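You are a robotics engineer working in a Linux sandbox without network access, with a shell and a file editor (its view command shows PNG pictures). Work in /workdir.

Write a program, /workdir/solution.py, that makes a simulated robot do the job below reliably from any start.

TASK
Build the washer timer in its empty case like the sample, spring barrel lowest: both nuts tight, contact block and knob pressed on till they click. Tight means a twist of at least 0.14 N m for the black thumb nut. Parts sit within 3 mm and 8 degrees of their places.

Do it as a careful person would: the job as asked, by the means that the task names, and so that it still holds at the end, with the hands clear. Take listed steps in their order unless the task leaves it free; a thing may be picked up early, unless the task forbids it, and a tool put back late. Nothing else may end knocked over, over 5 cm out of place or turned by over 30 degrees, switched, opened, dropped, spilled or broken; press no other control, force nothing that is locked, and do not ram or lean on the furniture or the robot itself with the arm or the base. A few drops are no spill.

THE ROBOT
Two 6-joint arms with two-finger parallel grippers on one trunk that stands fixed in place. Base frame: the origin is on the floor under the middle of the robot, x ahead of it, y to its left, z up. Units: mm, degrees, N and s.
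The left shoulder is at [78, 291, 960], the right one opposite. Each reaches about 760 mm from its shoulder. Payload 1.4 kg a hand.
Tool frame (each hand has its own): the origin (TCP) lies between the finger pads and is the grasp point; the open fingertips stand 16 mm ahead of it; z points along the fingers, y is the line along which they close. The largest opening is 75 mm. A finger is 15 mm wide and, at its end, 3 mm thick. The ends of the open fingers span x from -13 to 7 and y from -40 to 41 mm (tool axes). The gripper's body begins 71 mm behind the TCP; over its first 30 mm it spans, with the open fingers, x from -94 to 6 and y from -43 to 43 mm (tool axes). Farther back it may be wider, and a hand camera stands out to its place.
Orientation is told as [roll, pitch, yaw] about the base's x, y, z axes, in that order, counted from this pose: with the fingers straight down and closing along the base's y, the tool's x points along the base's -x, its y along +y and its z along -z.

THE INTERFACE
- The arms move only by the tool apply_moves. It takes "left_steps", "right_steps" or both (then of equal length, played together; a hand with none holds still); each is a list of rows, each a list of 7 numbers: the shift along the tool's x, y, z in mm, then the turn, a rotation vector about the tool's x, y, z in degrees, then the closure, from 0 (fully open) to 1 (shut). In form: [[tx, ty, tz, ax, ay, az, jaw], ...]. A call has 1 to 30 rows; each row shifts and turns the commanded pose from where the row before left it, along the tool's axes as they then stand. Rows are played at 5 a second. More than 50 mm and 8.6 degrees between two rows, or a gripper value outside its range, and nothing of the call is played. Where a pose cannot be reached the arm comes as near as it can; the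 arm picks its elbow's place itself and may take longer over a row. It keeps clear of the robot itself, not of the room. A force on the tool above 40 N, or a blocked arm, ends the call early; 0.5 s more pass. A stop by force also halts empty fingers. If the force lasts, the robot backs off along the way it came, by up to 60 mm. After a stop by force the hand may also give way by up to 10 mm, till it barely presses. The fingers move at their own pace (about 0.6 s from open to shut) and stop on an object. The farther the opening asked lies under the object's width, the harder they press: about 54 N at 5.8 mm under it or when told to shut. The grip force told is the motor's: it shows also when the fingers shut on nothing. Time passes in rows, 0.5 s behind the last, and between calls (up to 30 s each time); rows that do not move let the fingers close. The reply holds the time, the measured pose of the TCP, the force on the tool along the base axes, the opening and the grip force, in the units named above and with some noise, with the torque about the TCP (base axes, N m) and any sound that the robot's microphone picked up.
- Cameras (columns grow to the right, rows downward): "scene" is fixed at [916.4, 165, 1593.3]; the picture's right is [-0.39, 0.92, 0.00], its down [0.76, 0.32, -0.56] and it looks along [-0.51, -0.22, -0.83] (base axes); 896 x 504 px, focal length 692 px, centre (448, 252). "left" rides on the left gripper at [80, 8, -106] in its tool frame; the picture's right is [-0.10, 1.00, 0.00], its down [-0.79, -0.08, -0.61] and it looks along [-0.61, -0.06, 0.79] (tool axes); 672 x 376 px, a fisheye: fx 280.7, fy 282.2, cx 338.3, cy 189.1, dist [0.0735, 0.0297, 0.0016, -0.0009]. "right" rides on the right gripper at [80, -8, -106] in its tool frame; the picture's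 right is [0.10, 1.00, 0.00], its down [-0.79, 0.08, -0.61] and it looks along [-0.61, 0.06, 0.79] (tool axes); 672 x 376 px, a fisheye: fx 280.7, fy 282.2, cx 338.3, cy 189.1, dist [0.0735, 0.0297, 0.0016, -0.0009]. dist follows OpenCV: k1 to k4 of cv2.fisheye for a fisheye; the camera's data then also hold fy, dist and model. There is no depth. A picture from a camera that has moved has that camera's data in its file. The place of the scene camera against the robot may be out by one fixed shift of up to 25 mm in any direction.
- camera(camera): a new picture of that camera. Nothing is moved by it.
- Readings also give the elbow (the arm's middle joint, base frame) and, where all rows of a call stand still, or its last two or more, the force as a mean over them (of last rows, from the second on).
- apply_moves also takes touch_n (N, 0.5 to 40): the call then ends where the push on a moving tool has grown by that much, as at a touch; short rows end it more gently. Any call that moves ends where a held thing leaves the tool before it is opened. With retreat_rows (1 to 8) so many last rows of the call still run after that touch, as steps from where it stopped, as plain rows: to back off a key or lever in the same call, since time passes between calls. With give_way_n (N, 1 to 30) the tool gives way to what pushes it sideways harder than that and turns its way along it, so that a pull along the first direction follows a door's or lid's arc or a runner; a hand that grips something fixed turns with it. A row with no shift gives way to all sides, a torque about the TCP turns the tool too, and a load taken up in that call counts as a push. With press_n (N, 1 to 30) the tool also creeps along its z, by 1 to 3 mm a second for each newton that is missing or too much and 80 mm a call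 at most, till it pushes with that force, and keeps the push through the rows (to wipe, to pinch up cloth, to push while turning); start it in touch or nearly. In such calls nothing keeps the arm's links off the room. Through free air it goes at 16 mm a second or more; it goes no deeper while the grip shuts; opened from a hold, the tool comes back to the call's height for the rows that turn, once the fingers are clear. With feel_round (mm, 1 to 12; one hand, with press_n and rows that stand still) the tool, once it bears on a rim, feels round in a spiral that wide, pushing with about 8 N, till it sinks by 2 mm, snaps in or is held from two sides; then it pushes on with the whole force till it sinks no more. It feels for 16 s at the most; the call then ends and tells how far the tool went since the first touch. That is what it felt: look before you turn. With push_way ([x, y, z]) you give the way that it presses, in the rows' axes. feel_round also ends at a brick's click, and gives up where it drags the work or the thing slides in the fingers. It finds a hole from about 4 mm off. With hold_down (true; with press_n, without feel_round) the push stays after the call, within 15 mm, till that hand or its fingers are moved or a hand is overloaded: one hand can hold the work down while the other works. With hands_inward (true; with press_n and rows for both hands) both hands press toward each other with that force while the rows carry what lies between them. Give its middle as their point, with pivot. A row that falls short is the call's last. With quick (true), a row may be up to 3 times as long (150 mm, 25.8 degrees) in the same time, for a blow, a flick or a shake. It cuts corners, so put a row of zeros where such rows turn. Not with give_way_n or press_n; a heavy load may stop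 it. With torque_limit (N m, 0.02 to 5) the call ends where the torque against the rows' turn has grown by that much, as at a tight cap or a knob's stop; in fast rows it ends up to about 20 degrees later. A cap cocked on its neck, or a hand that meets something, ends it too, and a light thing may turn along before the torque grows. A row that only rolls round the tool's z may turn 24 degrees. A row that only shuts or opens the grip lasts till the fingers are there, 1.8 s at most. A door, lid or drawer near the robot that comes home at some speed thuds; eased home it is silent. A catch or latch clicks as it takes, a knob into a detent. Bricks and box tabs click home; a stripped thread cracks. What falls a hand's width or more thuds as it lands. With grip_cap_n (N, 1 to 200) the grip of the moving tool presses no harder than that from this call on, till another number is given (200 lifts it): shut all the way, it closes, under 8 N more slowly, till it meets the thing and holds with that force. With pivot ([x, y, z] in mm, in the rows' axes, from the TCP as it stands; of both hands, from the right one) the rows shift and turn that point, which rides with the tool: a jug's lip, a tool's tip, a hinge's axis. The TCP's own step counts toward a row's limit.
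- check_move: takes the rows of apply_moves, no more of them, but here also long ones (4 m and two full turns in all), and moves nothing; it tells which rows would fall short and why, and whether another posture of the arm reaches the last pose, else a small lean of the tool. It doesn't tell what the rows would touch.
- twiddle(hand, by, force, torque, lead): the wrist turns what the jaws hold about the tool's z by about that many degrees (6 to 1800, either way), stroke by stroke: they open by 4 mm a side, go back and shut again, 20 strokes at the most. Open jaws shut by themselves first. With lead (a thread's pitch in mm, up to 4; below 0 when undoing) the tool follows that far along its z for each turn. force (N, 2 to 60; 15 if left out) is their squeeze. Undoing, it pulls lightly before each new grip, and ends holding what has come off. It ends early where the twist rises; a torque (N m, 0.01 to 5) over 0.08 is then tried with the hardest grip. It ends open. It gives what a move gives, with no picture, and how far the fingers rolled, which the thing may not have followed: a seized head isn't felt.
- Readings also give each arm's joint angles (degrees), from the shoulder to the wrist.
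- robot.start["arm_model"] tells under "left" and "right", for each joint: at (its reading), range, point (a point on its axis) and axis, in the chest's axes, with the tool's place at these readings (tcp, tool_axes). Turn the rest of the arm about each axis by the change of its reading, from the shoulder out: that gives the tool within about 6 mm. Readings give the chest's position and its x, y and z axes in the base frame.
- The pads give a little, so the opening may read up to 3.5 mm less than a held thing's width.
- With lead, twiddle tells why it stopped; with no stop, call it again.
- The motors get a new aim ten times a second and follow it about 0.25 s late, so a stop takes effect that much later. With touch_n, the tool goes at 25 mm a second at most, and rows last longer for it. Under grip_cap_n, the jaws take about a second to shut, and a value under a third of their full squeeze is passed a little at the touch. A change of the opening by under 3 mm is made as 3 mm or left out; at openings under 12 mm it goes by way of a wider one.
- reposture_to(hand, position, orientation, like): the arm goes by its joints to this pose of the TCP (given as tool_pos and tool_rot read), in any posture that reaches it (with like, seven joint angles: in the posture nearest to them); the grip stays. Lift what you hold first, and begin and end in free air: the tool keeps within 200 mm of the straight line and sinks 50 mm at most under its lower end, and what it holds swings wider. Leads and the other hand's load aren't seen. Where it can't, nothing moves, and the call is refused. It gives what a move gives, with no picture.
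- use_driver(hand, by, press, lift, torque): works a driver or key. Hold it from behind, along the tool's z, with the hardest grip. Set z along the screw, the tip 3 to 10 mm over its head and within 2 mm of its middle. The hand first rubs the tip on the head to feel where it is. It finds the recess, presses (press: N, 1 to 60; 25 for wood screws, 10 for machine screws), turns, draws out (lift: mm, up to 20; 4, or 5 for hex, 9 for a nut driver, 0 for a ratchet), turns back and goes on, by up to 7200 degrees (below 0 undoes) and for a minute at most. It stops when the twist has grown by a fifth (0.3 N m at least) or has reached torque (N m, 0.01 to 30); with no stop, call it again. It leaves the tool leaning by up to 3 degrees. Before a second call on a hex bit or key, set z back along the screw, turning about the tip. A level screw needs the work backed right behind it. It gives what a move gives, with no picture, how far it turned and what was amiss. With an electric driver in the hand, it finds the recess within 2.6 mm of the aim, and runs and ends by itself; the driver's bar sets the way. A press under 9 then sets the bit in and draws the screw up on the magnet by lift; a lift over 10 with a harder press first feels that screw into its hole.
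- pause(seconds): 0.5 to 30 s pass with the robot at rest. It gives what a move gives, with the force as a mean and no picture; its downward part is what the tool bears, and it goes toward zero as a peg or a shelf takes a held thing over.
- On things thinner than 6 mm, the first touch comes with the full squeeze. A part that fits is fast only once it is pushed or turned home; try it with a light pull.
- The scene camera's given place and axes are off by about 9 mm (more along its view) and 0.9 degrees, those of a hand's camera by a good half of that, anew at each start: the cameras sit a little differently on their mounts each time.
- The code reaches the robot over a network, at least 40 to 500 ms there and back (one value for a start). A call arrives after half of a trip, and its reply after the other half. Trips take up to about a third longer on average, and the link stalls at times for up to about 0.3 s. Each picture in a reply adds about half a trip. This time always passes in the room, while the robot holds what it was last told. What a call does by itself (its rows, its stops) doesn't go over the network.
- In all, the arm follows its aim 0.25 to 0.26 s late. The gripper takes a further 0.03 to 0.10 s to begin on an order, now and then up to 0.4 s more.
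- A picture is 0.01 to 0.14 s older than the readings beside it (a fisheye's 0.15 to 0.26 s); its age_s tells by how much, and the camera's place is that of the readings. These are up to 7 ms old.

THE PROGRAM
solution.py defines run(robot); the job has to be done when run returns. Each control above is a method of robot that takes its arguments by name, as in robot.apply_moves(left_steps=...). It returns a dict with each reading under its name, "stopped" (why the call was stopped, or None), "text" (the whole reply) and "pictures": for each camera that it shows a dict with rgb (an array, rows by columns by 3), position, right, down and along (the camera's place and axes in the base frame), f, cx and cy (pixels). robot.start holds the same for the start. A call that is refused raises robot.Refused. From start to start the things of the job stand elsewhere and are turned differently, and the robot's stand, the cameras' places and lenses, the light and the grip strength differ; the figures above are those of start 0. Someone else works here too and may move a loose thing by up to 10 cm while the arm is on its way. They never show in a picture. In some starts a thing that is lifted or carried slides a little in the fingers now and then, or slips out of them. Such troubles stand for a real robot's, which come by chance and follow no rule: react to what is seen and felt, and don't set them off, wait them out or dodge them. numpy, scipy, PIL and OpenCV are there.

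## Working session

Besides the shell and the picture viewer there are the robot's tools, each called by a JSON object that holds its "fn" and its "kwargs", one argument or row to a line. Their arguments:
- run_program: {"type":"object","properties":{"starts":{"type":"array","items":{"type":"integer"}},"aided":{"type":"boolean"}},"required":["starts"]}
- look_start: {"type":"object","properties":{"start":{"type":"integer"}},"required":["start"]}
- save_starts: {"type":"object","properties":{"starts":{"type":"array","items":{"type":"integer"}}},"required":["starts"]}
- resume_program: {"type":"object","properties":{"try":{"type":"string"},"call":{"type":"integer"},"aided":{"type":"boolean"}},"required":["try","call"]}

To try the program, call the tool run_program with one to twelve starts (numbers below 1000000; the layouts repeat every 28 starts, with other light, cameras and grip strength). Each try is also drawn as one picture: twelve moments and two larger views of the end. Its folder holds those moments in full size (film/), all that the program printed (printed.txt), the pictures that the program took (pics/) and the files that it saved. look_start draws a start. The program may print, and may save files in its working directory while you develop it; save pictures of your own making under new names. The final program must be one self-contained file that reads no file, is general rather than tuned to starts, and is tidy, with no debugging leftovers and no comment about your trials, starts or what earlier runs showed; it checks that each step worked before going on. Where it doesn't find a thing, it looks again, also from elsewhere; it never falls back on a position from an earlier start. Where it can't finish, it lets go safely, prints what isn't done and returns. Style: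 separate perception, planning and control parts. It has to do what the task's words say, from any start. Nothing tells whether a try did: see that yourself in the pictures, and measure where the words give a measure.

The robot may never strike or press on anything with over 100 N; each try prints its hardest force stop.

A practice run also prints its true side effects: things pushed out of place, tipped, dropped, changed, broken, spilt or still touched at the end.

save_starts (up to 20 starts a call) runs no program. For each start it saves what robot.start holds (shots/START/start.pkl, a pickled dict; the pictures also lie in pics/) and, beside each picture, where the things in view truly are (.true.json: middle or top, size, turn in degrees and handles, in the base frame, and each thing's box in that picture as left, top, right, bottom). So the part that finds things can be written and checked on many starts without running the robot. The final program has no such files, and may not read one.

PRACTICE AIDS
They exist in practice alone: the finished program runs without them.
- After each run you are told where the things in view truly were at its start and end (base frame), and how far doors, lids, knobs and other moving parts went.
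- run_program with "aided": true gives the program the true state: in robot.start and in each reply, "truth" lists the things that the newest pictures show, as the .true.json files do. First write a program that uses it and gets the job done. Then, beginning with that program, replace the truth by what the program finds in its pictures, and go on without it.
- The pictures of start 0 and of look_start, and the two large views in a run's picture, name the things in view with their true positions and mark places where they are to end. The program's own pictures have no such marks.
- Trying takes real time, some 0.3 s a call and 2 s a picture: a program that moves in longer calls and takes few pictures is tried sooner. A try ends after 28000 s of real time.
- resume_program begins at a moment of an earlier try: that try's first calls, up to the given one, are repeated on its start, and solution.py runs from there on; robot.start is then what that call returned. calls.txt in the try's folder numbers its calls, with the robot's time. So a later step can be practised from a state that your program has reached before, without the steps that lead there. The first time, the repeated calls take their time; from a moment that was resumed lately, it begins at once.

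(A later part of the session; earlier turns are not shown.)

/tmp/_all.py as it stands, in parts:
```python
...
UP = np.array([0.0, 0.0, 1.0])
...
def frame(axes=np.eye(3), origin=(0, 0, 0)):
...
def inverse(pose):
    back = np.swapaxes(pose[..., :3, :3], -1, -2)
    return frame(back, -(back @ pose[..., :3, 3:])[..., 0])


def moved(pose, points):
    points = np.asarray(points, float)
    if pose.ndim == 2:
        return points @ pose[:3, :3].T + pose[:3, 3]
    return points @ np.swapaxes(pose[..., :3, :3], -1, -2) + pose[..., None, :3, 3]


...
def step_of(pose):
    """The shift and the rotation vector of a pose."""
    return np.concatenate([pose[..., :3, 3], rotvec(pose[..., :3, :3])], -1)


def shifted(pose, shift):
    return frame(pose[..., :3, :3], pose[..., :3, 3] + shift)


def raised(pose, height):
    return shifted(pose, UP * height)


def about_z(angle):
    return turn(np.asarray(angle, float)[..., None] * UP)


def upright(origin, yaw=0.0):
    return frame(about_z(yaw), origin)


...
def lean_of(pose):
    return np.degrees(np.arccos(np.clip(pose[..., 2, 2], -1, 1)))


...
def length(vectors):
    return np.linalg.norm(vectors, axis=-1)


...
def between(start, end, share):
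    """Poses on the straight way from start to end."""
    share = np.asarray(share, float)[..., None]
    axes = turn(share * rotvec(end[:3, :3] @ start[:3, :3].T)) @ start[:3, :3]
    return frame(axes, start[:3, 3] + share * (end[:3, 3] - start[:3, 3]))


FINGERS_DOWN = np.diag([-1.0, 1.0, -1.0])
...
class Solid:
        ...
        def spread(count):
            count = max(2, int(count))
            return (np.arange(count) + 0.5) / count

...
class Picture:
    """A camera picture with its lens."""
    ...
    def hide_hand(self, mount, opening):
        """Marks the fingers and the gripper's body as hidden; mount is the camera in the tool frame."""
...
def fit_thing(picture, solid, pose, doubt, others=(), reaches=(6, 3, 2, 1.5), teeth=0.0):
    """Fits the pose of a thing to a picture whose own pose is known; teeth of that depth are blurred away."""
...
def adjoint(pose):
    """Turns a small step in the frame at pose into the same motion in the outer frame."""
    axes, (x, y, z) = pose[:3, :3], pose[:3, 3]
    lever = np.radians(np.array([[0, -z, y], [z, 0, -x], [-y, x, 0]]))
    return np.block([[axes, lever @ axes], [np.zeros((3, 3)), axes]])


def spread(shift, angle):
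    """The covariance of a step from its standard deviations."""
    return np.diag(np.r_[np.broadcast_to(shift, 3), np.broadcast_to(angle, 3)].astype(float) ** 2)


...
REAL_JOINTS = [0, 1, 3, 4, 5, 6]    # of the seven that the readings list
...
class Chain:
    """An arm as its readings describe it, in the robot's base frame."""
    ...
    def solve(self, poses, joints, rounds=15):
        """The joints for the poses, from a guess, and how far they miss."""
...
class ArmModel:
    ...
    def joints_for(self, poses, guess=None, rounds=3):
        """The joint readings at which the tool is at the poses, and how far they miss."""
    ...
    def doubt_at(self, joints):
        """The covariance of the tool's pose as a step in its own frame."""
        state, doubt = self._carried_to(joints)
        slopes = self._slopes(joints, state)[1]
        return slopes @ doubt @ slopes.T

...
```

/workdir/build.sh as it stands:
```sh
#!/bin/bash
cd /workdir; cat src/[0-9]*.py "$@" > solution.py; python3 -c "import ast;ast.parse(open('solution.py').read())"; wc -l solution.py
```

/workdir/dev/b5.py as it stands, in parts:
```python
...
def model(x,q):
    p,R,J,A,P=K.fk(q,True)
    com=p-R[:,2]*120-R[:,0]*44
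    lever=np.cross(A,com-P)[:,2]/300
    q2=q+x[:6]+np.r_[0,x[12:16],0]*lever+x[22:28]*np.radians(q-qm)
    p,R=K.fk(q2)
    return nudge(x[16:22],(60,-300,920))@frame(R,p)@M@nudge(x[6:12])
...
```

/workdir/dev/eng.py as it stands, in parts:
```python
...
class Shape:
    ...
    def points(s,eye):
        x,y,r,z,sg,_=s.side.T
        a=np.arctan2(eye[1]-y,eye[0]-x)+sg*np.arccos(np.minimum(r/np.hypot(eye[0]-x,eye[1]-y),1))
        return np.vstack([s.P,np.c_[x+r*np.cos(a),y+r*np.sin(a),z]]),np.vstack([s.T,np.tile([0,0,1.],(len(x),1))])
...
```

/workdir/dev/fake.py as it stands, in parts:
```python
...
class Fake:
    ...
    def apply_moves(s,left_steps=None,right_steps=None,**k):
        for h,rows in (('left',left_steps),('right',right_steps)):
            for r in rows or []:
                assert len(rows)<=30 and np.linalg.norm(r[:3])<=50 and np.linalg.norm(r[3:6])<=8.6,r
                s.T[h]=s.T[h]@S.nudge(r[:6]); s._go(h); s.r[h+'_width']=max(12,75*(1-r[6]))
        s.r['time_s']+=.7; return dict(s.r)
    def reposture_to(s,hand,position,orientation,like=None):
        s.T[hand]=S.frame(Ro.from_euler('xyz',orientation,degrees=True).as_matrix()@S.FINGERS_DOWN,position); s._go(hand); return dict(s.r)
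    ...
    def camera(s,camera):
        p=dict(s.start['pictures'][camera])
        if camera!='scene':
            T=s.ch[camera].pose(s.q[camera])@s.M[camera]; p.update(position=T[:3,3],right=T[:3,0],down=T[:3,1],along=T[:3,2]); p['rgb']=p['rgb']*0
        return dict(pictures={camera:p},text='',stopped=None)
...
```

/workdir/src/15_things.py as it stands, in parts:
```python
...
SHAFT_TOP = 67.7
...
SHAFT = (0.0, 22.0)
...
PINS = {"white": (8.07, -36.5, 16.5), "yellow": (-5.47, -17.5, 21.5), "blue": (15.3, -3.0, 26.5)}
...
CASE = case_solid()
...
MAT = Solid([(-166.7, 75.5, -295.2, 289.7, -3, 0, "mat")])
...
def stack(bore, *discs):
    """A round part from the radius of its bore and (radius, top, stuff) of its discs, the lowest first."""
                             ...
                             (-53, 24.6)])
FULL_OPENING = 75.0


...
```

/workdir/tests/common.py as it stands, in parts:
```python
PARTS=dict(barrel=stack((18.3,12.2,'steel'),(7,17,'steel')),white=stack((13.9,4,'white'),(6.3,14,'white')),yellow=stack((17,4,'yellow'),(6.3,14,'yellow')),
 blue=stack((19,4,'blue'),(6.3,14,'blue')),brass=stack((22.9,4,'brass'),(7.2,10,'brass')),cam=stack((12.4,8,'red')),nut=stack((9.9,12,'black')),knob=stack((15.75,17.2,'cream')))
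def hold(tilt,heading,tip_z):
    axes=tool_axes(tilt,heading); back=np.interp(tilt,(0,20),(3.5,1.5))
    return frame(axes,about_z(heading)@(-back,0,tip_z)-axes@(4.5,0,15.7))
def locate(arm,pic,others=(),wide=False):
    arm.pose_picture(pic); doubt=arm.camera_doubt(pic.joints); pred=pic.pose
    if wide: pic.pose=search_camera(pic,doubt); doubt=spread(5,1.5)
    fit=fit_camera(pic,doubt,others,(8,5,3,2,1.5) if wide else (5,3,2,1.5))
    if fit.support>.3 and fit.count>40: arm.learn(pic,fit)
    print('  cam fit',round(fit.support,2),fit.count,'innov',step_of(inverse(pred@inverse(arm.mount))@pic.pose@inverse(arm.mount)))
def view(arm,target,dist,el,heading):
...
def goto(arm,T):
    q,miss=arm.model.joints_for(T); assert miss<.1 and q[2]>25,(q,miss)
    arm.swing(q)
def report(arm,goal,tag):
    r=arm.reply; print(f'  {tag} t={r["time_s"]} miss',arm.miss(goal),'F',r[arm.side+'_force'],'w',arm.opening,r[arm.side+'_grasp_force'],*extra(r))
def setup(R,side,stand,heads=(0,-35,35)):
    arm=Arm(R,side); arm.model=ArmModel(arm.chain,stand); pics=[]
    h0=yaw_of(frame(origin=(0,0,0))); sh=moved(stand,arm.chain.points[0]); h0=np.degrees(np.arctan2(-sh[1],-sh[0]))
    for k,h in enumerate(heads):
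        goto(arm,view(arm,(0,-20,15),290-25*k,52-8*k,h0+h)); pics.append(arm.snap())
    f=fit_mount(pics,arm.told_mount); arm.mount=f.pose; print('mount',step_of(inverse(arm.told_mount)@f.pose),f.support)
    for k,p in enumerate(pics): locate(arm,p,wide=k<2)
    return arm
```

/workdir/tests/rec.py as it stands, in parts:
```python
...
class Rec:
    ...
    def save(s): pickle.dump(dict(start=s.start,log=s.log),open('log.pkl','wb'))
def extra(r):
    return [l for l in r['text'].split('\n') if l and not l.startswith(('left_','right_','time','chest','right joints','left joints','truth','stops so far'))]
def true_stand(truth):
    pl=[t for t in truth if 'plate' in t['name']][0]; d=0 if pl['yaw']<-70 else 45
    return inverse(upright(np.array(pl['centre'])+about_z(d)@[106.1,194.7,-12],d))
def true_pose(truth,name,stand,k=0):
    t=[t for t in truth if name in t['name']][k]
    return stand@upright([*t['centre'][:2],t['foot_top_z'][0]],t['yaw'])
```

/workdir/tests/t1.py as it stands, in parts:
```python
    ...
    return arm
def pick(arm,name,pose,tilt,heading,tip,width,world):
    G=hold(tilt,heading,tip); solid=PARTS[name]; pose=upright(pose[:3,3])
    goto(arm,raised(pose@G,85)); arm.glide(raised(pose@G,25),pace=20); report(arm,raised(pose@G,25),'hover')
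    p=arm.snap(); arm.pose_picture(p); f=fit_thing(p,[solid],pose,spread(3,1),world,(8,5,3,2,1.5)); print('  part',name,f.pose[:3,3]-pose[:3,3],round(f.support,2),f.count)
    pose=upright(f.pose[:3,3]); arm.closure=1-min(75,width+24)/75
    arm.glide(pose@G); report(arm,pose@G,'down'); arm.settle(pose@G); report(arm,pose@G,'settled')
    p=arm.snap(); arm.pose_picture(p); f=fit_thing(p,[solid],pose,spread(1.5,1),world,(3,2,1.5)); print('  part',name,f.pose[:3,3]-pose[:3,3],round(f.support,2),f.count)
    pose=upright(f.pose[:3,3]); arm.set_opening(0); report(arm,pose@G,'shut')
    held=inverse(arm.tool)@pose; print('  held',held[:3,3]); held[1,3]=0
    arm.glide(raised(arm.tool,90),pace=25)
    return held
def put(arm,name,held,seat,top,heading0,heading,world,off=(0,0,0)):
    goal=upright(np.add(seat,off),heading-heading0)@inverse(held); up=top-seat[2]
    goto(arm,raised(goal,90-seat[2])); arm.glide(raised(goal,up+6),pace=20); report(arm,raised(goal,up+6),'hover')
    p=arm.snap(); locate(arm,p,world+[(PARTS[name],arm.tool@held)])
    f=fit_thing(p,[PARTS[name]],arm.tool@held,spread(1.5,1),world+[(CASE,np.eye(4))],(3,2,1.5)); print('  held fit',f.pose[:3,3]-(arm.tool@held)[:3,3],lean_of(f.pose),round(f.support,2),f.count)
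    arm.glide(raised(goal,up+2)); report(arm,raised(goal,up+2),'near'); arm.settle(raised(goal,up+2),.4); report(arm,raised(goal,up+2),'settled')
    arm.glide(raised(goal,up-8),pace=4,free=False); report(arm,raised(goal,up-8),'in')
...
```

```bash
cd /workdir
cat > src/50_arm.py <<'EOF'
# ======================================================================================
# Control: one arm with its gripper and camera
# ======================================================================================

class Trouble(Exception):
    """A step did not go as planned."""


def read_pose(reply, side):
    axes = Rotation.from_euler("xyz", reply[f"{side}_tool_rot"], degrees=True).as_matrix()
    return frame(axes @ FINGERS_DOWN, reply[f"{side}_tool_pos"])


class Arm:
    """Moves an arm through the friction of its joints.

    A joint trails its aim by a lag that depends on the way it runs. The aims are set that much ahead,
    and the lags are learnt from where the joints come to rest.
    """
    LAG = np.array([0.7, 1.4, 0.95, 0.9, 0.9, 0.85])
    FLEX = np.array([0.08, 0.07, 0.04, 0.15, 0.08, 0.13])     # reading ahead of the link, per degree of lag
    PLAY = np.array([0.17, 0, 0, 0, 0.08, 0])                 # the same, by backlash
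    STIFFNESS = np.array([1400.0, 1400, 1400, 175, 175, 175])  # N mm per degree of lag
    PARKED = np.array([-55.0, -5, 95, 70, 90, 0])

    def __init__(self, robot, side):
        start = robot.start
        self.robot, self.side = robot, side
        self.chain = Chain(start["arm_model"][side], np.round(start["chest position"], -1))
        self.model = None
        self.told_mount = inverse(read_pose(start, side)) @ Picture(start["pictures"][side]).told
        self.mount = self.told_mount
        self.lag = np.array([-self.LAG, self.LAG])
        self.closure = 0.0
        self.aim = None
        self._read(start)

    # -- readings

    def _set_joints(self, read):
        lag = np.zeros(6) if self.aim is None else self.aim - read
        self.read_joints = read
        self.joints = read - self.FLEX * lag - self.PLAY * np.tanh(lag / 0.12)

    def _read(self, reply):
        listed = np.array(reply[f"{self.side}_joint angles"])[REAL_JOINTS]
        self._set_joints(self.chain.solve(read_pose(reply, self.side), listed)[0])
        self.reply, self.opening = reply, reply[f"{self.side}_width"]

    @property
    def tool(self):
        return self.model.tool(self.joints)

    def miss(self, goal, point=FINGERTIP):
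        """From a point of the tool to where it would be at the goal."""
        return moved(goal, point) - moved(self.tool, point)

    # -- commands

    def _rows(self, aims):
        poses = self.chain.pose(np.vstack([self.aim, aims]))
        return step_of(inverse(poses[:-1]) @ poses[1:])

    def _cut(self, aims):
        """The aims with more put in between wherever a row would be too long."""
        for _ in range(4):
            rows = self._rows(aims)
            cuts = 1 + np.maximum(length(rows[:, :3]) / 48, length(rows[:, 3:]) / 8.3).astype(int)
            aims = np.vstack([np.linspace(a, b, n + 1)[1:] for a, b, n in zip([self.aim, *aims], aims, cuts)])
        return aims

    def send(self, steps, aim, **options):
        """Plays steps of the commanded pose, which end at the aim (None if that is not known)."""
        rows = [[*map(float, step), self.closure] for step in steps]
        reply = self.robot.apply_moves(**{f"{self.side}_steps": rows}, **options)
        self.aim = None if reply["stopped"] else aim
        self._read(reply)
        return not reply["stopped"]

    def play(self, aims, **options):
        """Commands a list of joint aims; tells whether all were played."""
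        aims = self._cut(np.array(aims))
        batches = (aims[k:k + 30] for k in range(0, len(aims), 30))
        return all(self.send(self._rows(batch), batch[-1], **options) for batch in batches)

    def take_command(self):
        """Sets the aim to where the arm stands, if it is not known."""
        if self.aim is None:
            aim = self.joints + self.lag.mean(0)
            pose = self.chain.pose(aim)
            angles = Rotation.from_matrix(pose[:3, :3] @ FINGERS_DOWN).as_euler("xyz", degrees=True)
            reply = self.robot.reposture_to(hand=self.side, position=pose[:3, 3].tolist(),
                                            orientation=angles.tolist(), like=np.insert(aim, 2, 0).tolist())
            self.aim = aim
            self._read(reply)

    def aims_for(self, path):
        """The aims that run the joints along a path, and the way in which each joint runs last."""
        self.take_command()
        aims, before, way = [], self.joints, np.zeros(6)
        lag = np.clip(self.aim - self.joints, *self.lag)
        for joints in path:
            running = np.abs(joints - before) > 0.03
            way = np.where(running, np.sign(joints - before), way)
            lag = np.where(running, np.where(way > 0, self.lag[1], self.lag[0]), lag)
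            if not aims and np.abs(before + lag - self.aim).max() > 0.3:
                aims.append(before + lag)
            aims.append(joints + lag)
            before = np.where(running, joints, before)
        return np.array(aims), way

    def follow(self, path, free=True, **options):
        """Runs the joints along a path; free says that nothing should be in the way."""
        start = self.joints
        aims, way = self.aims_for(path)
        done = self.play([*aims, aims[-1]], **options)
        if free:
            short = path[-1] - self.joints
            if not done or np.abs(short).max() > 3:
                self.aim = None
                raise Trouble(f"the {self.side} arm did not get where it was sent")
            lesson = np.clip(short, -0.6, 0.6) * (way * (path[-1] - start) > 0.6)
            self.lag += lesson * np.where([way < 0, way > 0], 0.4, 0.1)
        return done

    def line(self, goal, pace):
        """Joints along the straight way to a tool pose, slowing down towards its end."""
        step = step_of(inverse(self.tool) @ goal)
        count = int(np.ceil(max(length(step[:3]), 4 * length(step[3:])) / pace)) + 1
        share = 1 - np.linspace(1, 0, count + 1)[1:] ** 1.4
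        return self.model.joints_for(between(self.tool, goal, share), self.joints)[0]

    def glide(self, goal, pace=12.0, **options):
        return self.follow(self.line(goal, pace), **options)

    def swing(self, joints, pace=5.0):
        """Goes to a posture through free air."""
        count = int(np.ceil(np.abs(joints - self.joints).max() / pace)) + 2
        share = (1 - np.cos(np.linspace(0, np.pi, count + 1)[1:, None])) / 2
        return self.follow(self.joints + share * (joints - self.joints))

    def park(self):
        """Gets out of the other arm's way."""
        if np.abs(self.joints - self.PARKED).max() > 5:
            self.swing(self.PARKED)

    def rates(self, point):
        """How a point of the tool moves per degree of each joint, one row a joint."""
        poses = self.model.tool(self.joints + np.vstack([np.zeros(6), 0.01 * np.eye(6)]))
        places = moved(poses, [point])[:, 0]
        return (places[1:] - places[0]) / 0.01

    def trim(self, point, target, tolerance=0.5, tries=3):
        """Brings a point of the tool over a target with the wrist alone, whose joints take the finest steps."""
        for _ in range(tries):
            miss = (target - moved(self.tool, point))[:2]
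            if length(miss) < tolerance:
                break
            rates = self.rates(point)[3:5, :2]
            step = np.linalg.solve(rates @ rates.T + 0.1 * np.eye(2), rates @ miss)
            step[np.abs(step) * length(rates) < 0.6 * tolerance] = 0
            self.follow(self.joints + np.outer([0.6, 1], np.r_[0, 0, 0, step, 0]))
        return length((target - moved(self.tool, point))[:2])

    def load(self, point, force):
        """The lags with which the joints press a point of the tool with a force."""
        return np.degrees(self.rates(point) @ force) / self.STIFFNESS * (1 + self.FLEX)

    def set_opening(self, opening, **options):
        self.closure = float(np.clip(1 - opening / FULL_OPENING, 0, 1))
        self.send(np.zeros((1, 6)), self.aim, **options)

    # -- the camera

    def snap(self):
        """A picture of the hand's camera."""
        picture = Picture(self.robot.camera(camera=self.side)["pictures"][self.side])
        self._set_joints(self.chain.solve(picture.told @ inverse(self.told_mount), self.read_joints)[0])
        picture.joints, picture.opening = self.joints, self.opening
        return picture

    def pose_picture(self, picture):
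        picture.pose = self.model.tool(picture.joints) @ self.mount
        picture.hidden[:] = 0
        picture.hide_hand(self.mount, picture.opening)

    def camera_doubt(self, joints):
        to_camera = adjoint(inverse(self.mount))
        return to_camera @ self.model.doubt_at(joints) @ to_camera.T

    def learn(self, picture, fit):
        to_camera = adjoint(inverse(self.mount))
        self.model.learn(picture.joints, fit.pose @ inverse(self.mount), to_camera.T @ fit.information @ to_camera)
        picture.pose = self.model.tool(picture.joints) @ self.mount


EOF
python3 - <<'EOF'
p='src/15_things.py'; s=open(p).read()
s=s.replace("FULL_OPENING = 75.0\n","FINGERTIP = np.array([4.5, 0, 15.7])    # the lowest point of a leaning finger\nFULL_OPENING = 75.0\n")
open(p,'w').write(s)
s=open('tests/common.py').read()
s='''PARTS=dict(barrel=stack(3.5,(18.6,12,'grey'),(7.2,17,'grey')),white=stack(1.65,(13.95,4,'white'),(6.37,14,'white')),yellow=stack(1.65,(16.95,4,'yellow'),(6.37,14,'yellow')),
 blue=stack(1.65,(18.95,4,'blue'),(6.37,14,'blue')),brass=stack(3.7,(23,4,'brass'),(7.4,10,'brass')),cam=stack(3.5,(11.5,8,'red')),nut=stack(3.3,(10,12,'black')),knob=stack(0,(15.75,17,'cream')))
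TEETH=dict(white=2.2,yellow=2.2,blue=2.2,brass=2.2,cam=4)
'''+s[s.index('def hold'):]
s=s.replace("print('  cam fit',round(fit.support,2),fit.count,'innov',step_of(inverse(pred@inverse(arm.mount))@pic.pose@inverse(arm.mount)))","return f'cam {fit.support:.2f}/{fit.count} '+str(moved(pic.pose@inverse(arm.mount),FINGERTIP)-moved(pred@inverse(arm.mount),FINGERTIP))")
s=s.replace("for k,p in enumerate(pics): locate(arm,p,wide=k<2)","for k,p in enumerate(pics): print(locate(arm,p,wide=k<2))")
s+='''
def pick(arm,name,pose,tilt,heading,tip,width,world):
    G=hold(tilt,heading,tip); solid=PARTS[name]; pose=upright(pose[:3,3]); te=TEETH.get(name,0)
    goto(arm,raised(pose@G,85)); arm.glide(raised(pose@G,20),pace=20)
    p=arm.snap(); c=locate(arm,p); f=fit_thing(p,solid,pose,spread(3,1),world,(8,5,3,2,1.5),te); print(name,c,'part',f.pose[:3,3]-pose[:3,3],round(f.support,2),f.count)
    pose=upright(f.pose[:3,3]); arm.closure=1-min(75,width+12)/75
    arm.glide(raised(pose@G,8)); e=arm.trim(FINGERTIP,moved(pose@G,FINGERTIP),1); arm.glide(raised(pose@G,-4),pace=5,free=False); report(arm,pose@G,f'trim {e:.1f} down')
    p=arm.snap(); arm.pose_picture(p); f=fit_thing(p,solid,pose,spread(1.5,1),world,(3,2,1.5),te); print('  part',f.pose[:3,3]-pose[:3,3],round(f.support,2),f.count)
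    pose=upright(f.pose[:3,3]); arm.set_opening(0); report(arm,pose@G,'shut')
    held=inverse(arm.tool)@pose; print('  held',held[:3,3],'planned',inverse(G)[:3,3]); held[1,3]=0
    arm.glide(raised(arm.tool,90),pace=25,free=False)
    return held
def refit(arm,name,held,world,doubt=1.):
    p=arm.snap(); c=locate(arm,p,world+[(PARTS[name],arm.tool@held)])
    f=fit_thing(p,PARTS[name],arm.tool@held,spread(doubt,1),world+[(CASE,np.eye(4))],(3,2,1.5),TEETH.get(name,0))
    return f,c
'''
open('tests/common.py','w').write(s)
EOF
cat > tests/t3.py <<'EOF'
def trials(arm,name,held,seat,top,h0,heading,world,offs):
    goal0=upright(seat,heading-h0)@inverse(held); up=top-seat[2]; pt=held[:3,3]
    goto(arm,raised(goal0,90-seat[2]))
    for k,r in enumerate(offs):
        off=about_z(137.5*k)@(r,0,0); goal=shifted(goal0,off); t0=arm.robot.t
        arm.glide(raised(goal,up+4),pace=10)
        f,c=refit(arm,name,held,world); d=f.pose[:3,3]-moved(arm.tool,pt); e0=(moved(arm.tool,pt)-seat-off)
        e=arm.trim(pt,seat+off); P=moved(arm.tool,pt)-seat-UP*up
        print(f'{name} r={r} off',off[:2],c,'heldfit',d,round(f.support,2),'before trim',e0[:2],'after',P)
        arm.glide(shifted(arm.tool,(0,0,-P[2]-11)),pace=3,free=False); P=moved(arm.tool,pt)-seat-UP*up
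        print('   descent',P,'F',arm.reply['right_force'],'IN' if P[2]<-6 else 'BLOCKED',round(arm.robot.t-t0,1))
        if P[2]>-6:
            t0=arm.robot.t; arm.send(np.zeros((2,6)),None,press_n=6,feel_round=3,push_way=(arm.tool[:3,:3].T@-UP).tolist())
            P=moved(arm.tool,pt)-seat-UP*up; print('   FEEL',P,'lean',round(lean_of(arm.tool@held),1),arm.reply['right_force'],round(arm.robot.t-t0,1),*extra(arm.reply))
        if k<len(offs)-1:
            arm.glide(raised(goal0,up+16),pace=8,free=False)
    arm.glide(raised(goal0,-2),free=False); report(arm,goal0,'seat')
    arm.set_opening(arm.opening+10); arm.glide(raised(arm.tool,85-seat[2]),pace=15,free=False); arm.set_opening(75); arm.snap()
    t=[t for t in arm.robot.truth if name in t['name']]
    print('  TRUE',[(moved(arm.model.stand,x['centre']),np.array(x['foot_top_z'])-738,x['tilt']) for x in t],'calls',len(arm.robot.log))
def run(robot):
    R=Rec(robot); truth=list(R.truth); stand=true_stand(truth)
    try:
        Arm(R,'left').park(); arm=setup(R,'right',stand,heads=(0,-20,20)); world=[]
        for name,tip,width,seat,top,hd,tilt,offs in (('barrel',12,15,(*SHAFT,15),SHAFT_TOP,45,5,(0,0,1,1.5,2,3,0)),('white',4,13,PINS['white'],32.5,45,32,(0,0,0,1,1.5,2,2,3,0))):
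            pose=true_pose(truth,name,stand); sh=moved(stand,arm.chain.points[0]); h0=np.degrees(np.arctan2(*(pose[:2,3]-sh[:2])[::-1]))
            held=pick(arm,name,pose,tilt,h0,tip,width,[(MAT,np.eye(4))])
            trials(arm,name,held,np.array(seat),top,h0,hd,world,offs); world.append((PARTS[name],upright(seat)))
        print(arm.lag)
    finally: R.save()
EOF
./build.sh tests/rec.py tests/common.py tests/t3.py; python3 dev/fake.py 17 2>&1 | tail -7
```

```text
996 solution.py
   descent [ -1.48  -2.63 -10.99] F [0.5, 0.6, -1.0] IN 5.3
white r=0 off [0. 0.] cam 0.00/660 [0. 0. 0.] heldfit [-0. -0.  0.] 0.0 before trim [ 0.22 -0.59] after [ 0.04 -0.14  4.03]
   descent [  0.12  -0.07 -10.94] F [0.5, 0.6, -1.0] IN 5.3
  seat t=158.79999999999998 miss [-0.17  0.24  1.86] F [0.5, 0.6, -1.0] w 12 0.1
  TRUE [(array([-39.1, 104.3,   7. ]), array([ 0., 14.]), 0)] calls 110
[[-0.85 -1.51 -0.89 -1.09 -1.   -0.92]
 [ 0.87  1.48  1.02  0.9   0.99  0.91]]
```

```bash
cd /workdir; sed -i "s/32.5,45,32,/32.5,-25,32,/" tests/t3.py; ./build.sh tests/rec.py tests/common.py tests/t3.py; python3 dev/fake.py 17 2>&1 | tail -3
```

```text
996 solution.py
  TRUE [(array([-39.1, 104.3,   7. ]), array([ 0., 14.]), 0)] calls 105
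[[-0.84 -1.49 -0.95 -1.04 -0.97 -0.92]
 [ 0.87  1.5   0.99  0.98  1.02  0.94]]
```

{"fn": "run_program", "kwargs": {
  "starts": [17],
  "aided": true
}}

```text
start 17: the program crashed; ended at 26 s after 17 calls; force stops 0; side effects: tm barrel is still touched; picture: runs/011_start17/film.png
truly, at the start (base frame, mm): spring barrel middle [388.0, -156.0, 746.0], turned 52.0 degrees; white gear middle [453.0, 14.0, 745.0], turned 160.0 degrees; yellow gear middle [488.0, 306.0, 742.0], turned 91.0 degrees; blue gear middle [403.0, 106.0, 745.0], turned -22.0 degrees; brass gear middle [514.0, 66.0, 743.0], turned 90.0 degrees; switch cam middle [366.0, 193.0, 742.0], turned 38.0 degrees; timer top plate middle [386.0, -285.0, 750.0], turned -90.0 degrees; contact block middle [558.0, 171.0, 744.0], turned -121.0 degrees; black thumb nut middle [399.0, -75.0, 744.0], turned 106.0 degrees; black thumb nut middle [386.0, -2.0, 744.0], turned 87.0 degrees; timer knob middle [447.0, 251.0, 744.0], turned 129.0 degrees; soldering gun plug middle [618.0, 525.0, 773.0], turned -99.0 degrees; block battery middle [658.0, -140.0, 744.0], turned 100.0 degrees; block battery middle [659.0, -80.0, 744.0], turned 80.0 degrees; power strip switch middle [650.0, 520.0, 765.0], turned to 12.0 degrees (shut -12.0, open 12.0)
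truly, at the end (base frame, mm): spring barrel middle [388.0, -159.0, 835.0], turned 49.0 degrees; white gear middle [453.0, 14.0, 745.0], turned 160.0 degrees; yellow gear middle [488.0, 306.0, 742.0], turned 91.0 degrees; blue gear middle [403.0, 106.0, 745.0], turned -22.0 degrees; brass gear middle [514.0, 66.0, 743.0], turned 90.0 degrees; switch cam middle [366.0, 193.0, 742.0], turned 38.0 degrees; timer top plate middle [386.0, -285.0, 750.0], turned -90.0 degrees; contact block middle [558.0, 171.0, 744.0], turned -121.0 degrees; black thumb nut middle [399.0, -75.0, 744.0], turned 106.0 degrees; black thumb nut middle [386.0, -2.0, 744.0], turned 87.0 degrees; timer knob middle [447.0, 251.0, 744.0], turned 129.0 degrees; block battery middle [658.0, -140.0, 744.0], turned 100.0 degrees; block battery middle [659.0, -80.0, 744.0], turned 80.0 degrees; dusting brush middle [689.0, -268.0, 741.0], turned -10.0 degrees; cartridge fuse middle [748.0, -141.0, 741.0], turned -70.0 degrees; fan cord middle [723.0, 113.0, 742.0]
truly, parts that move: power strip switch turns from -12 (shut) to 12 (open) degrees: 12 at the start, 12 to 12 on the way, 12 at the end
mount [-5.26  1.05  1.31  0.03  0.1   0.33] 0.8259491009742023
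cam 0.80/1099 [ 1.27  2.31 -1.03]
cam 0.76/1087 [ 0.04 -0.4   1.39]
cam 0.73/910 [-0.87  0.17  0.1 ]
barrel cam 0.73/622 [-0.55 -0.31 -0.54] part [ 0.11 -0.73 -0.73] 0.84 134
  trim 0.9 down t=22.5 miss [0.76 0.53 0.86] F [0.1, 0.5, 4.9] w 27.4 0.2
  part [-1.63 -0.56  0.43] 0.69 103
  shut t=23.6 miss [-1.38  0.37  1.17] F [-1.1, 1.1, 7.1] w 12.2 59.2
  held [ 3.53  0.86 26.65] planned [ 2.56  0.   27.92]
Traceback (most recent call last):
  File "solution.py", line 994, in run
    trials(arm,name,held,np.array(seat),top,h0,hd,world,offs); world.append((PARTS[name],upright(seat)))
    ~~~~~~^^^^^^^^^^^^^^^^^^^^^^^^^^^^^^^^^^^^^^^^^^^^^^^^^^^
  File "solution.py", line 969, in trials
    goto(arm,raised(goal0,90-seat[2]))
    ~~~~^^^^^^^^^^^^^^^^^^^^^^^^^^^^^^
  File "solution.py", line 939, in goto
    q,miss=arm.model.joints_for(T); assert miss<.1 and q[2]>25,(q,miss)
                                           ^^^^^^^^^^^^^^^^^^^
AssertionError: (array([ 27.92,  73.52,  15.78,  88.42,  86.78, -14.59]), np.float64(13.030575608184899))
```

```bash
cd /workdir; cat runs/011_start17/printed.txt | cut -c1-330 | sed 's/  */ /g' | head -n -8
```

```text
mount [-5.26 1.05 1.31 0.03 0.1 0.33] 0.8259491009742023
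cam 0.80/1099 [ 1.27 2.31 -1.03]
cam 0.76/1087 [ 0.04 -0.4 1.39]
cam 0.73/910 [-0.87 0.17 0.1 ]
barrel cam 0.73/622 [-0.55 -0.31 -0.54] part [ 0.11 -0.73 -0.73] 0.84 134
 trim 0.9 down t=22.5 miss [0.76 0.53 0.86] F [0.1, 0.5, 4.9] w 27.4 0.2
 part [-1.63 -0.56 0.43] 0.69 103
 shut t=23.6 miss [-1.38 0.37 1.17] F [-1.1, 1.1, 7.1] w 12.2 59.2
 held [ 3.53 0.86 26.65] planned [ 2.56 0. 27.92]
Traceback (most recent call last):
 File "solution.py", line 994, in run
 trials(arm,name,held,np.array(seat),top,h0,hd,world,offs); world.append((PARTS[name],upright(seat)))
```

```bash
cd /workdir; ls; wc -l src/* tests/* dev/*; cat src/10_geometry.py src/15_things.py
```

```text
build.sh
dev
pics
runs
shots
solution.py
src
start0
tests
v
      221 src/10_geometry.py
       81 src/15_things.py
      267 src/20_tracking.py
      136 src/30_kinematics.py
      196 src/50_arm.py
       44 tests/common.py
       21 tests/rec.py
       67 tests/t1.py
       20 tests/t2.py
       30 tests/t3.py
        0 dev/__pycache__
       37 dev/b2.py
       40 dev/b3.py
       14 dev/b4.py
       27 dev/b5.py
      115 dev/base.py
       49 dev/bundle.py
       58 dev/casem.py
      162 dev/eng.py
       32 dev/fake.py
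       33 dev/fing.py
    57884 dev/fit1.pkl
       21 dev/fit1.py
   115984 dev/fit2.pkl
   135896 dev/fit3.pkl
   135959 dev/fit4.pkl
       30 dev/lib.py
       17 dev/mont.py
       37 dev/reach.py
       19 dev/views8.py
   447497 total
"""Builds the washer timer in its empty case.

Lengths are in mm, angles in degrees. Poses are 4x4 matrices in the case frame: its origin lies on
the mat under the middle of the empty case, x points away from the contact block's side, y from the
sample to the empty case, z up.
"""
from dataclasses import dataclass, field

import cv2
import numpy as np
from scipy.spatial.transform import Rotation


# ======================================================================================
# Geometry
# ======================================================================================

UP = np.array([0.0, 0.0, 1.0])


def turn(vector):
    """Rotation matrices of rotation vectors."""
    vector = np.asarray(vector, float)
    flat = Rotation.from_rotvec(np.radians(vector.reshape(-1, 3))).as_matrix()
    return flat.reshape(vector.shape[:-1] + (3, 3))


def rotvec(axes):
    """Rotation vectors of rotation matrices."""
    flat = Rotation.from_matrix(axes.reshape(-1, 3, 3)).as_rotvec(degrees=True)
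    return flat.reshape(axes.shape[:-1])


def frame(axes=np.eye(3), origin=(0, 0, 0)):
    origin = np.asarray(origin, float)
    pose = np.zeros(np.broadcast_shapes(axes.shape[:-2], origin.shape[:-1]) + (4, 4))
    pose[..., :3, :3] = axes
    pose[..., :3, 3] = origin
    pose[..., 3, 3] = 1
    return pose


def inverse(pose):
    back = np.swapaxes(pose[..., :3, :3], -1, -2)
    return frame(back, -(back @ pose[..., :3, 3:])[..., 0])


def moved(pose, points):
    points = np.asarray(points, float)
    if pose.ndim == 2:
        return points @ pose[:3, :3].T + pose[:3, 3]
    return points @ np.swapaxes(pose[..., :3, :3], -1, -2) + pose[..., None, :3, 3]


def nudge(step):
    """The pose of a shift and a rotation vector."""
    step = np.asarray(step, float)
    return frame(turn(step[..., 3:]), step[..., :3])


def step_of(pose):
    """The shift and the rotation vector of a pose."""
    return np.concatenate([pose[..., :3, 3], rotvec(pose[..., :3, :3])], -1)


def shifted(pose, shift):
    return frame(pose[..., :3, :3], pose[..., :3, 3] + shift)


def raised(pose, height):
    return shifted(pose, UP * height)


def about_z(angle):
    return turn(np.asarray(angle, float)[..., None] * UP)


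def upright(origin, yaw=0.0):
    return frame(about_z(yaw), origin)


def yaw_of(pose):
    return np.degrees(np.arctan2(pose[..., 1, 0], pose[..., 0, 0]))


def lean_of(pose):
    return np.degrees(np.arccos(np.clip(pose[..., 2, 2], -1, 1)))


def wrapped(angle):
    return (angle + 180) % 360 - 180


def length(vectors):
    return np.linalg.norm(vectors, axis=-1)


def unit(vectors):
    return vectors / np.maximum(length(vectors), 1e-9)[..., None]


def between(start, end, share):
    """Poses on the straight way from start to end."""
    share = np.asarray(share, float)[..., None]
    axes = turn(share * rotvec(end[:3, :3] @ start[:3, :3].T)) @ start[:3, :3]
    return frame(axes, start[:3, 3] + share * (end[:3, 3] - start[:3, 3]))


FINGERS_DOWN = np.diag([-1.0, 1.0, -1.0])


def tool_axes(tilt, heading):
    """Fingers that close level and lean by tilt towards the heading; the camera is behind them."""
    return about_z(heading) @ turn(np.asarray(tilt, float)[..., None] * (0, -1, 0)) @ FINGERS_DOWN


class Solid:
    """A rigid thing made of boxes (x0, x1, y0, y1, z0, z1, stuff) and of cylinders along z
    (x, y, radius, z0, z1, stuff)."""

    def __init__(self, boxes=(), cylinders=(), spacing=3.0):
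        self.boxes = np.array([b[:6] for b in boxes], float).reshape(-1, 3, 2)
        self.cylinders = np.array([c[:5] for c in cylinders], float).reshape(-1, 5)
        self.stuff = np.array([STUFFS.index(p[-1]) for p in (*boxes, *cylinders)])
        self._lay_edges(spacing)
        self.middle = (self.points.min(0) + self.points.max(0)) / 2
        self.radius = length(self.points - self.middle).max() + 1

    def _lay_edges(self, spacing):
        def spread(count):
            count = max(2, int(count))
            return (np.arange(count) + 0.5) / count

        points, tangents, flanks = [], [], []
        for box in self.boxes:
            for axis in range(3):
                span = box[axis, 1] - box[axis, 0]
                along = box[axis, 0] + span * spread(span / spacing / (1 if span < 200 else 3))
                first, second = (a for a in range(3) if a != axis)
                for a in box[first]:
                    for b in box[second]:
                        edge = np.zeros((len(along), 3))
                        edge[:, axis], edge[:, first], edge[:, second] = along, a, b
                        points.append(edge)
                        tangents.append(np.tile(np.eye(3)[axis], (len(along), 1)))
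        for x, y, radius, low, high in self.cylinders:
            angle = 2 * np.pi * spread(max(12, 2 * np.pi * radius / spacing))
            cos, sin = np.cos(angle), np.sin(angle)
            for z in (low, high):
                points.append(np.c_[x + radius * cos, y + radius * sin, z + 0 * cos])
                tangents.append(np.c_[-sin, cos, 0 * cos])
            for share in spread(1.5 * (high - low) / spacing):
                flanks += [(x, y, radius, low + share * (high - low), side) for side in (-1, 1)]
        self.points, self.tangents = np.vstack(points), np.vstack(tangents)
        self.flanks = np.array(flanks).reshape(-1, 5)

    def edges(self, eye):
        """Points and tangents of all edges, with the cylinders' outlines as seen from the eye."""
        x, y, radius, z, side = self.flanks.T
        away = np.hypot(eye[0] - x, eye[1] - y)
        angle = np.arctan2(eye[1] - y, eye[0] - x) + side * np.arccos(np.minimum(radius / away, 1))
        outline = np.c_[x + radius * np.cos(angle), y + radius * np.sin(angle), z]
        return np.vstack([self.points, outline]), np.vstack([self.tangents, np.tile(UP, (len(x), 1))])

    def cast(self, eye, rays):
        """For each ray: the range of its first hit, the stuff there and the axis of the face."""
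        reach = np.full(len(rays), np.inf)
        stuff = np.zeros(len(rays), int)
        face = np.full(len(rays), 2)
        slope = 1 / np.where(np.abs(rays) < 1e-9, 1e-9, rays)
        for box, kind in zip(self.boxes, self.stuff):
            a, b = (box[:, 0] - eye) * slope, (box[:, 1] - eye) * slope
            enter = np.minimum(a, b)
            near = enter.max(1)
            hit = (near < np.maximum(a, b).min(1)) & (near > 0) & (near < reach)
            reach[hit], stuff[hit], face[hit] = near[hit], kind, enter[hit].argmax(1)
        flat = np.maximum(rays[:, 0] ** 2 + rays[:, 1] ** 2, 1e-12)
        for (x, y, radius, low, high), kind in zip(self.cylinders, self.stuff[len(self.boxes):]):
            off = eye[:2] - (x, y)
            mid = -(rays[:, :2] @ off) / flat
            square = mid * mid - (off @ off - radius * radius) / flat
            k = np.flatnonzero(square > 0)
            half = np.sqrt(square[k])
            a, b = (low - eye[2]) * slope[k, 2], (high - eye[2]) * slope[k, 2]
            cap = np.minimum(a, b)
            near = np.maximum(mid[k] - half, cap)
            hit = (near < np.minimum(mid[k] + half, np.maximum(a, b))) & (near > 0) & (near < reach[k])
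            k = k[hit]
            reach[k], stuff[k], face[k] = near[hit], kind, np.where(near[hit] == cap[hit], 2, 0)
        return reach, stuff, face

    def distance(self, points):
        """Signed distance of points from the surface."""
        least = np.full(points.shape[:-1], np.inf)
        for box in self.boxes:
            out = np.maximum(box[:, 0] - points, points - box[:, 1])
            least = np.minimum(least, length(np.maximum(out, 0)) + np.minimum(out.max(-1), 0))
        for x, y, radius, low, high in self.cylinders:
            side = np.hypot(points[..., 0] - x, points[..., 1] - y) - radius
            cap = np.maximum(low - points[..., 2], points[..., 2] - high)
            outside = np.hypot(np.maximum(side, 0), np.maximum(cap, 0))
            least = np.minimum(least, outside + np.minimum(np.maximum(side, cap), 0))
        return least


def cast(bodies, eye, rays):
    """Solid.cast over several (solid, pose) pairs."""
    reach = np.full(len(rays), np.inf)
    stuff = np.zeros(len(rays), int)
    face = np.full(len(rays), 2)
    for solid, pose in bodies:
        to_middle = moved(pose, solid.middle) - eye
        k = np.flatnonzero(to_middle @ to_middle - (rays @ to_middle) ** 2 < solid.radius ** 2)
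        if len(k):
            found = solid.cast(moved(inverse(pose), eye), rays[k] @ pose[:3, :3])
            nearer = found[0] < reach[k]
            k = k[nearer]
            reach[k], stuff[k], face[k] = (column[nearer] for column in found)
    return reach, stuff, face


# ======================================================================================
# What the things and the hand look like
# ======================================================================================

COLOURS = {
    "unknown": (np.nan,) * 3, "steel": (np.nan,) * 3, "wood": (.68, .52, .35), "tray": (.30, .30, .31),
    "mat": (.40, .50, .40), "white": (.85, .85, .83), "yellow": (.80, .62, .12), "blue": (.20, .32, .62),
    "brass": (.85, .62, .18), "red": (.70, .22, .20), "black": (.17, .17, .17), "cream": (.80, .78, .68),
    "brown": (.35, .17, .12), "copper": (.80, .50, .25), "grey": (.58, .58, .58), "bore": (.04, .04, .04),
}
STUFFS = list(COLOURS)
PALETTE = np.array(list(COLOURS.values()))

FLOOR = 15.0
POST_TOP = 52.7
STUD_TOP = 66.0
SHAFT_TOP = 67.7
POSTS = ((0.0, -60.0), (0.0, 60.0))
SHAFT = (0.0, 22.0)
POCKET = (-35.0, 22.0)
PINS = {"white": (8.07, -36.5, 16.5), "yellow": (-5.47, -17.5, 21.5), "blue": (15.3, -3.0, 26.5)}
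PIN_LENGTH = 16.0


def walls(x, y, half_x, half_y, thick, low, high):
    return [(x - half_x, x - half_x + thick, y - half_y, y + half_y, low, high, "tray"),
            (x + half_x - thick, x + half_x, y - half_y, y + half_y, low, high, "tray"),
            (x - half_x, x + half_x, y - half_y, y - half_y + thick, low, high, "tray"),
            (x - half_x, x + half_x, y + half_y - thick, y + half_y, low, high, "tray")]


def housing(x, y):
    boxes = [(x - 55.5, x + 55.5, y - 79.1, y + 79.1, 0, 12, "wood"),
             (x - 47.85, x + 47.85, y - 68.9, y + 68.9, 12, FLOOR, "tray")]
    return boxes + walls(x, y, 47.85, 68.9, 2.6, 12, 19.6)


def case_solid():
    cylinders = [(*SHAFT, 3, FLOOR, SHAFT_TOP, "steel")]
    cylinders += [(x, y, 3.1, 12, 12.8, "steel") for x in (-50, 50) for y in (-74, 74)]
    for x, y in POSTS:
        cylinders += [(x, y, 5, FLOOR, POST_TOP, "tray"), (x, y, 2, POST_TOP, STUD_TOP, "steel")]
    for x, y, seat in PINS.values():
        cylinders += [(x, y, 3.9, FLOOR, seat, "tray"), (x, y, 1.2, seat, seat + PIN_LENGTH, "steel")]
    return Solid(housing(0, 0) + walls(*POCKET, 9, 17, 2.7, FLOOR, 20.8), cylinders)


CASE = case_solid()
SAMPLE_AT = (8.0, -198.0)
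SAMPLE = Solid(housing(*SAMPLE_AT))
MAT = Solid([(-166.7, 75.5, -295.2, 289.7, -3, 0, "mat")])
BENCH = Solid([(-166.7, 75.5, -295.2, 289.7, -3, 0, "mat")] + housing(*SAMPLE_AT))


def stack(bore, *discs):
    """A round part from the radius of its bore and (radius, top, stuff) of its discs, the lowest first."""
    lows = [0] + [top for _, top, _ in discs]
    cylinders = [(0, 0, radius, low, top, stuff) for (radius, top, stuff), low in zip(discs, lows)]
    if bore:
        cylinders.append((0, 0, bore, lows[-1] - 0.1, lows[-1] + 0.02, "bore"))
    return Solid(cylinders=cylinders, spacing=1.5)


# The rim of a finger's pad (x, z), from its tip backwards, and the finger's thickness along z.
PAD_RIM = np.array([(4.2, 15.6), (3.1, 15.2), (-0.1, 15), (-2.9, 14.4), (-7, 11), (-9.25, 9.5), (-12.3, 5.3),
                    (-16.1, 1.1), (-19.45, -2.9), (-22.8, -7), (-26.6, -10.6), (-30.5, -14.2)])
FINGER_BACK = 6.5
FINGER_THICKNESS = np.array([(13.6, 3.2), (9.8, 3.84), (5.3, 4.6), (0.6, 5.3), (-3, 6.1), (-6.8, 6.8),
                             (-10.8, 7.4), (-17.8, 9.9), (-24, 12.6), (-30.4, 14.9), (-35.2, 17.5),
                             (-53, 24.6)])
FINGERTIP = np.array([4.5, 0, 15.7])    # the lowest point of a leaning finger
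FULL_OPENING = 75.0


def finger_lines(opening, side):
    """The far rim of a finger's pad and the near outer edge of the finger, in the tool frame."""
    rim = np.c_[PAD_RIM[:, 0], np.full(len(PAD_RIM), side * opening / 2), PAD_RIM[:, 1]]
    z, thickness = FINGER_THICKNESS.T
    return rim, np.c_[np.full(len(z), FINGER_BACK), side * (opening / 2 + thickness), z]

wc: dev/__pycache__: Is a directory
```

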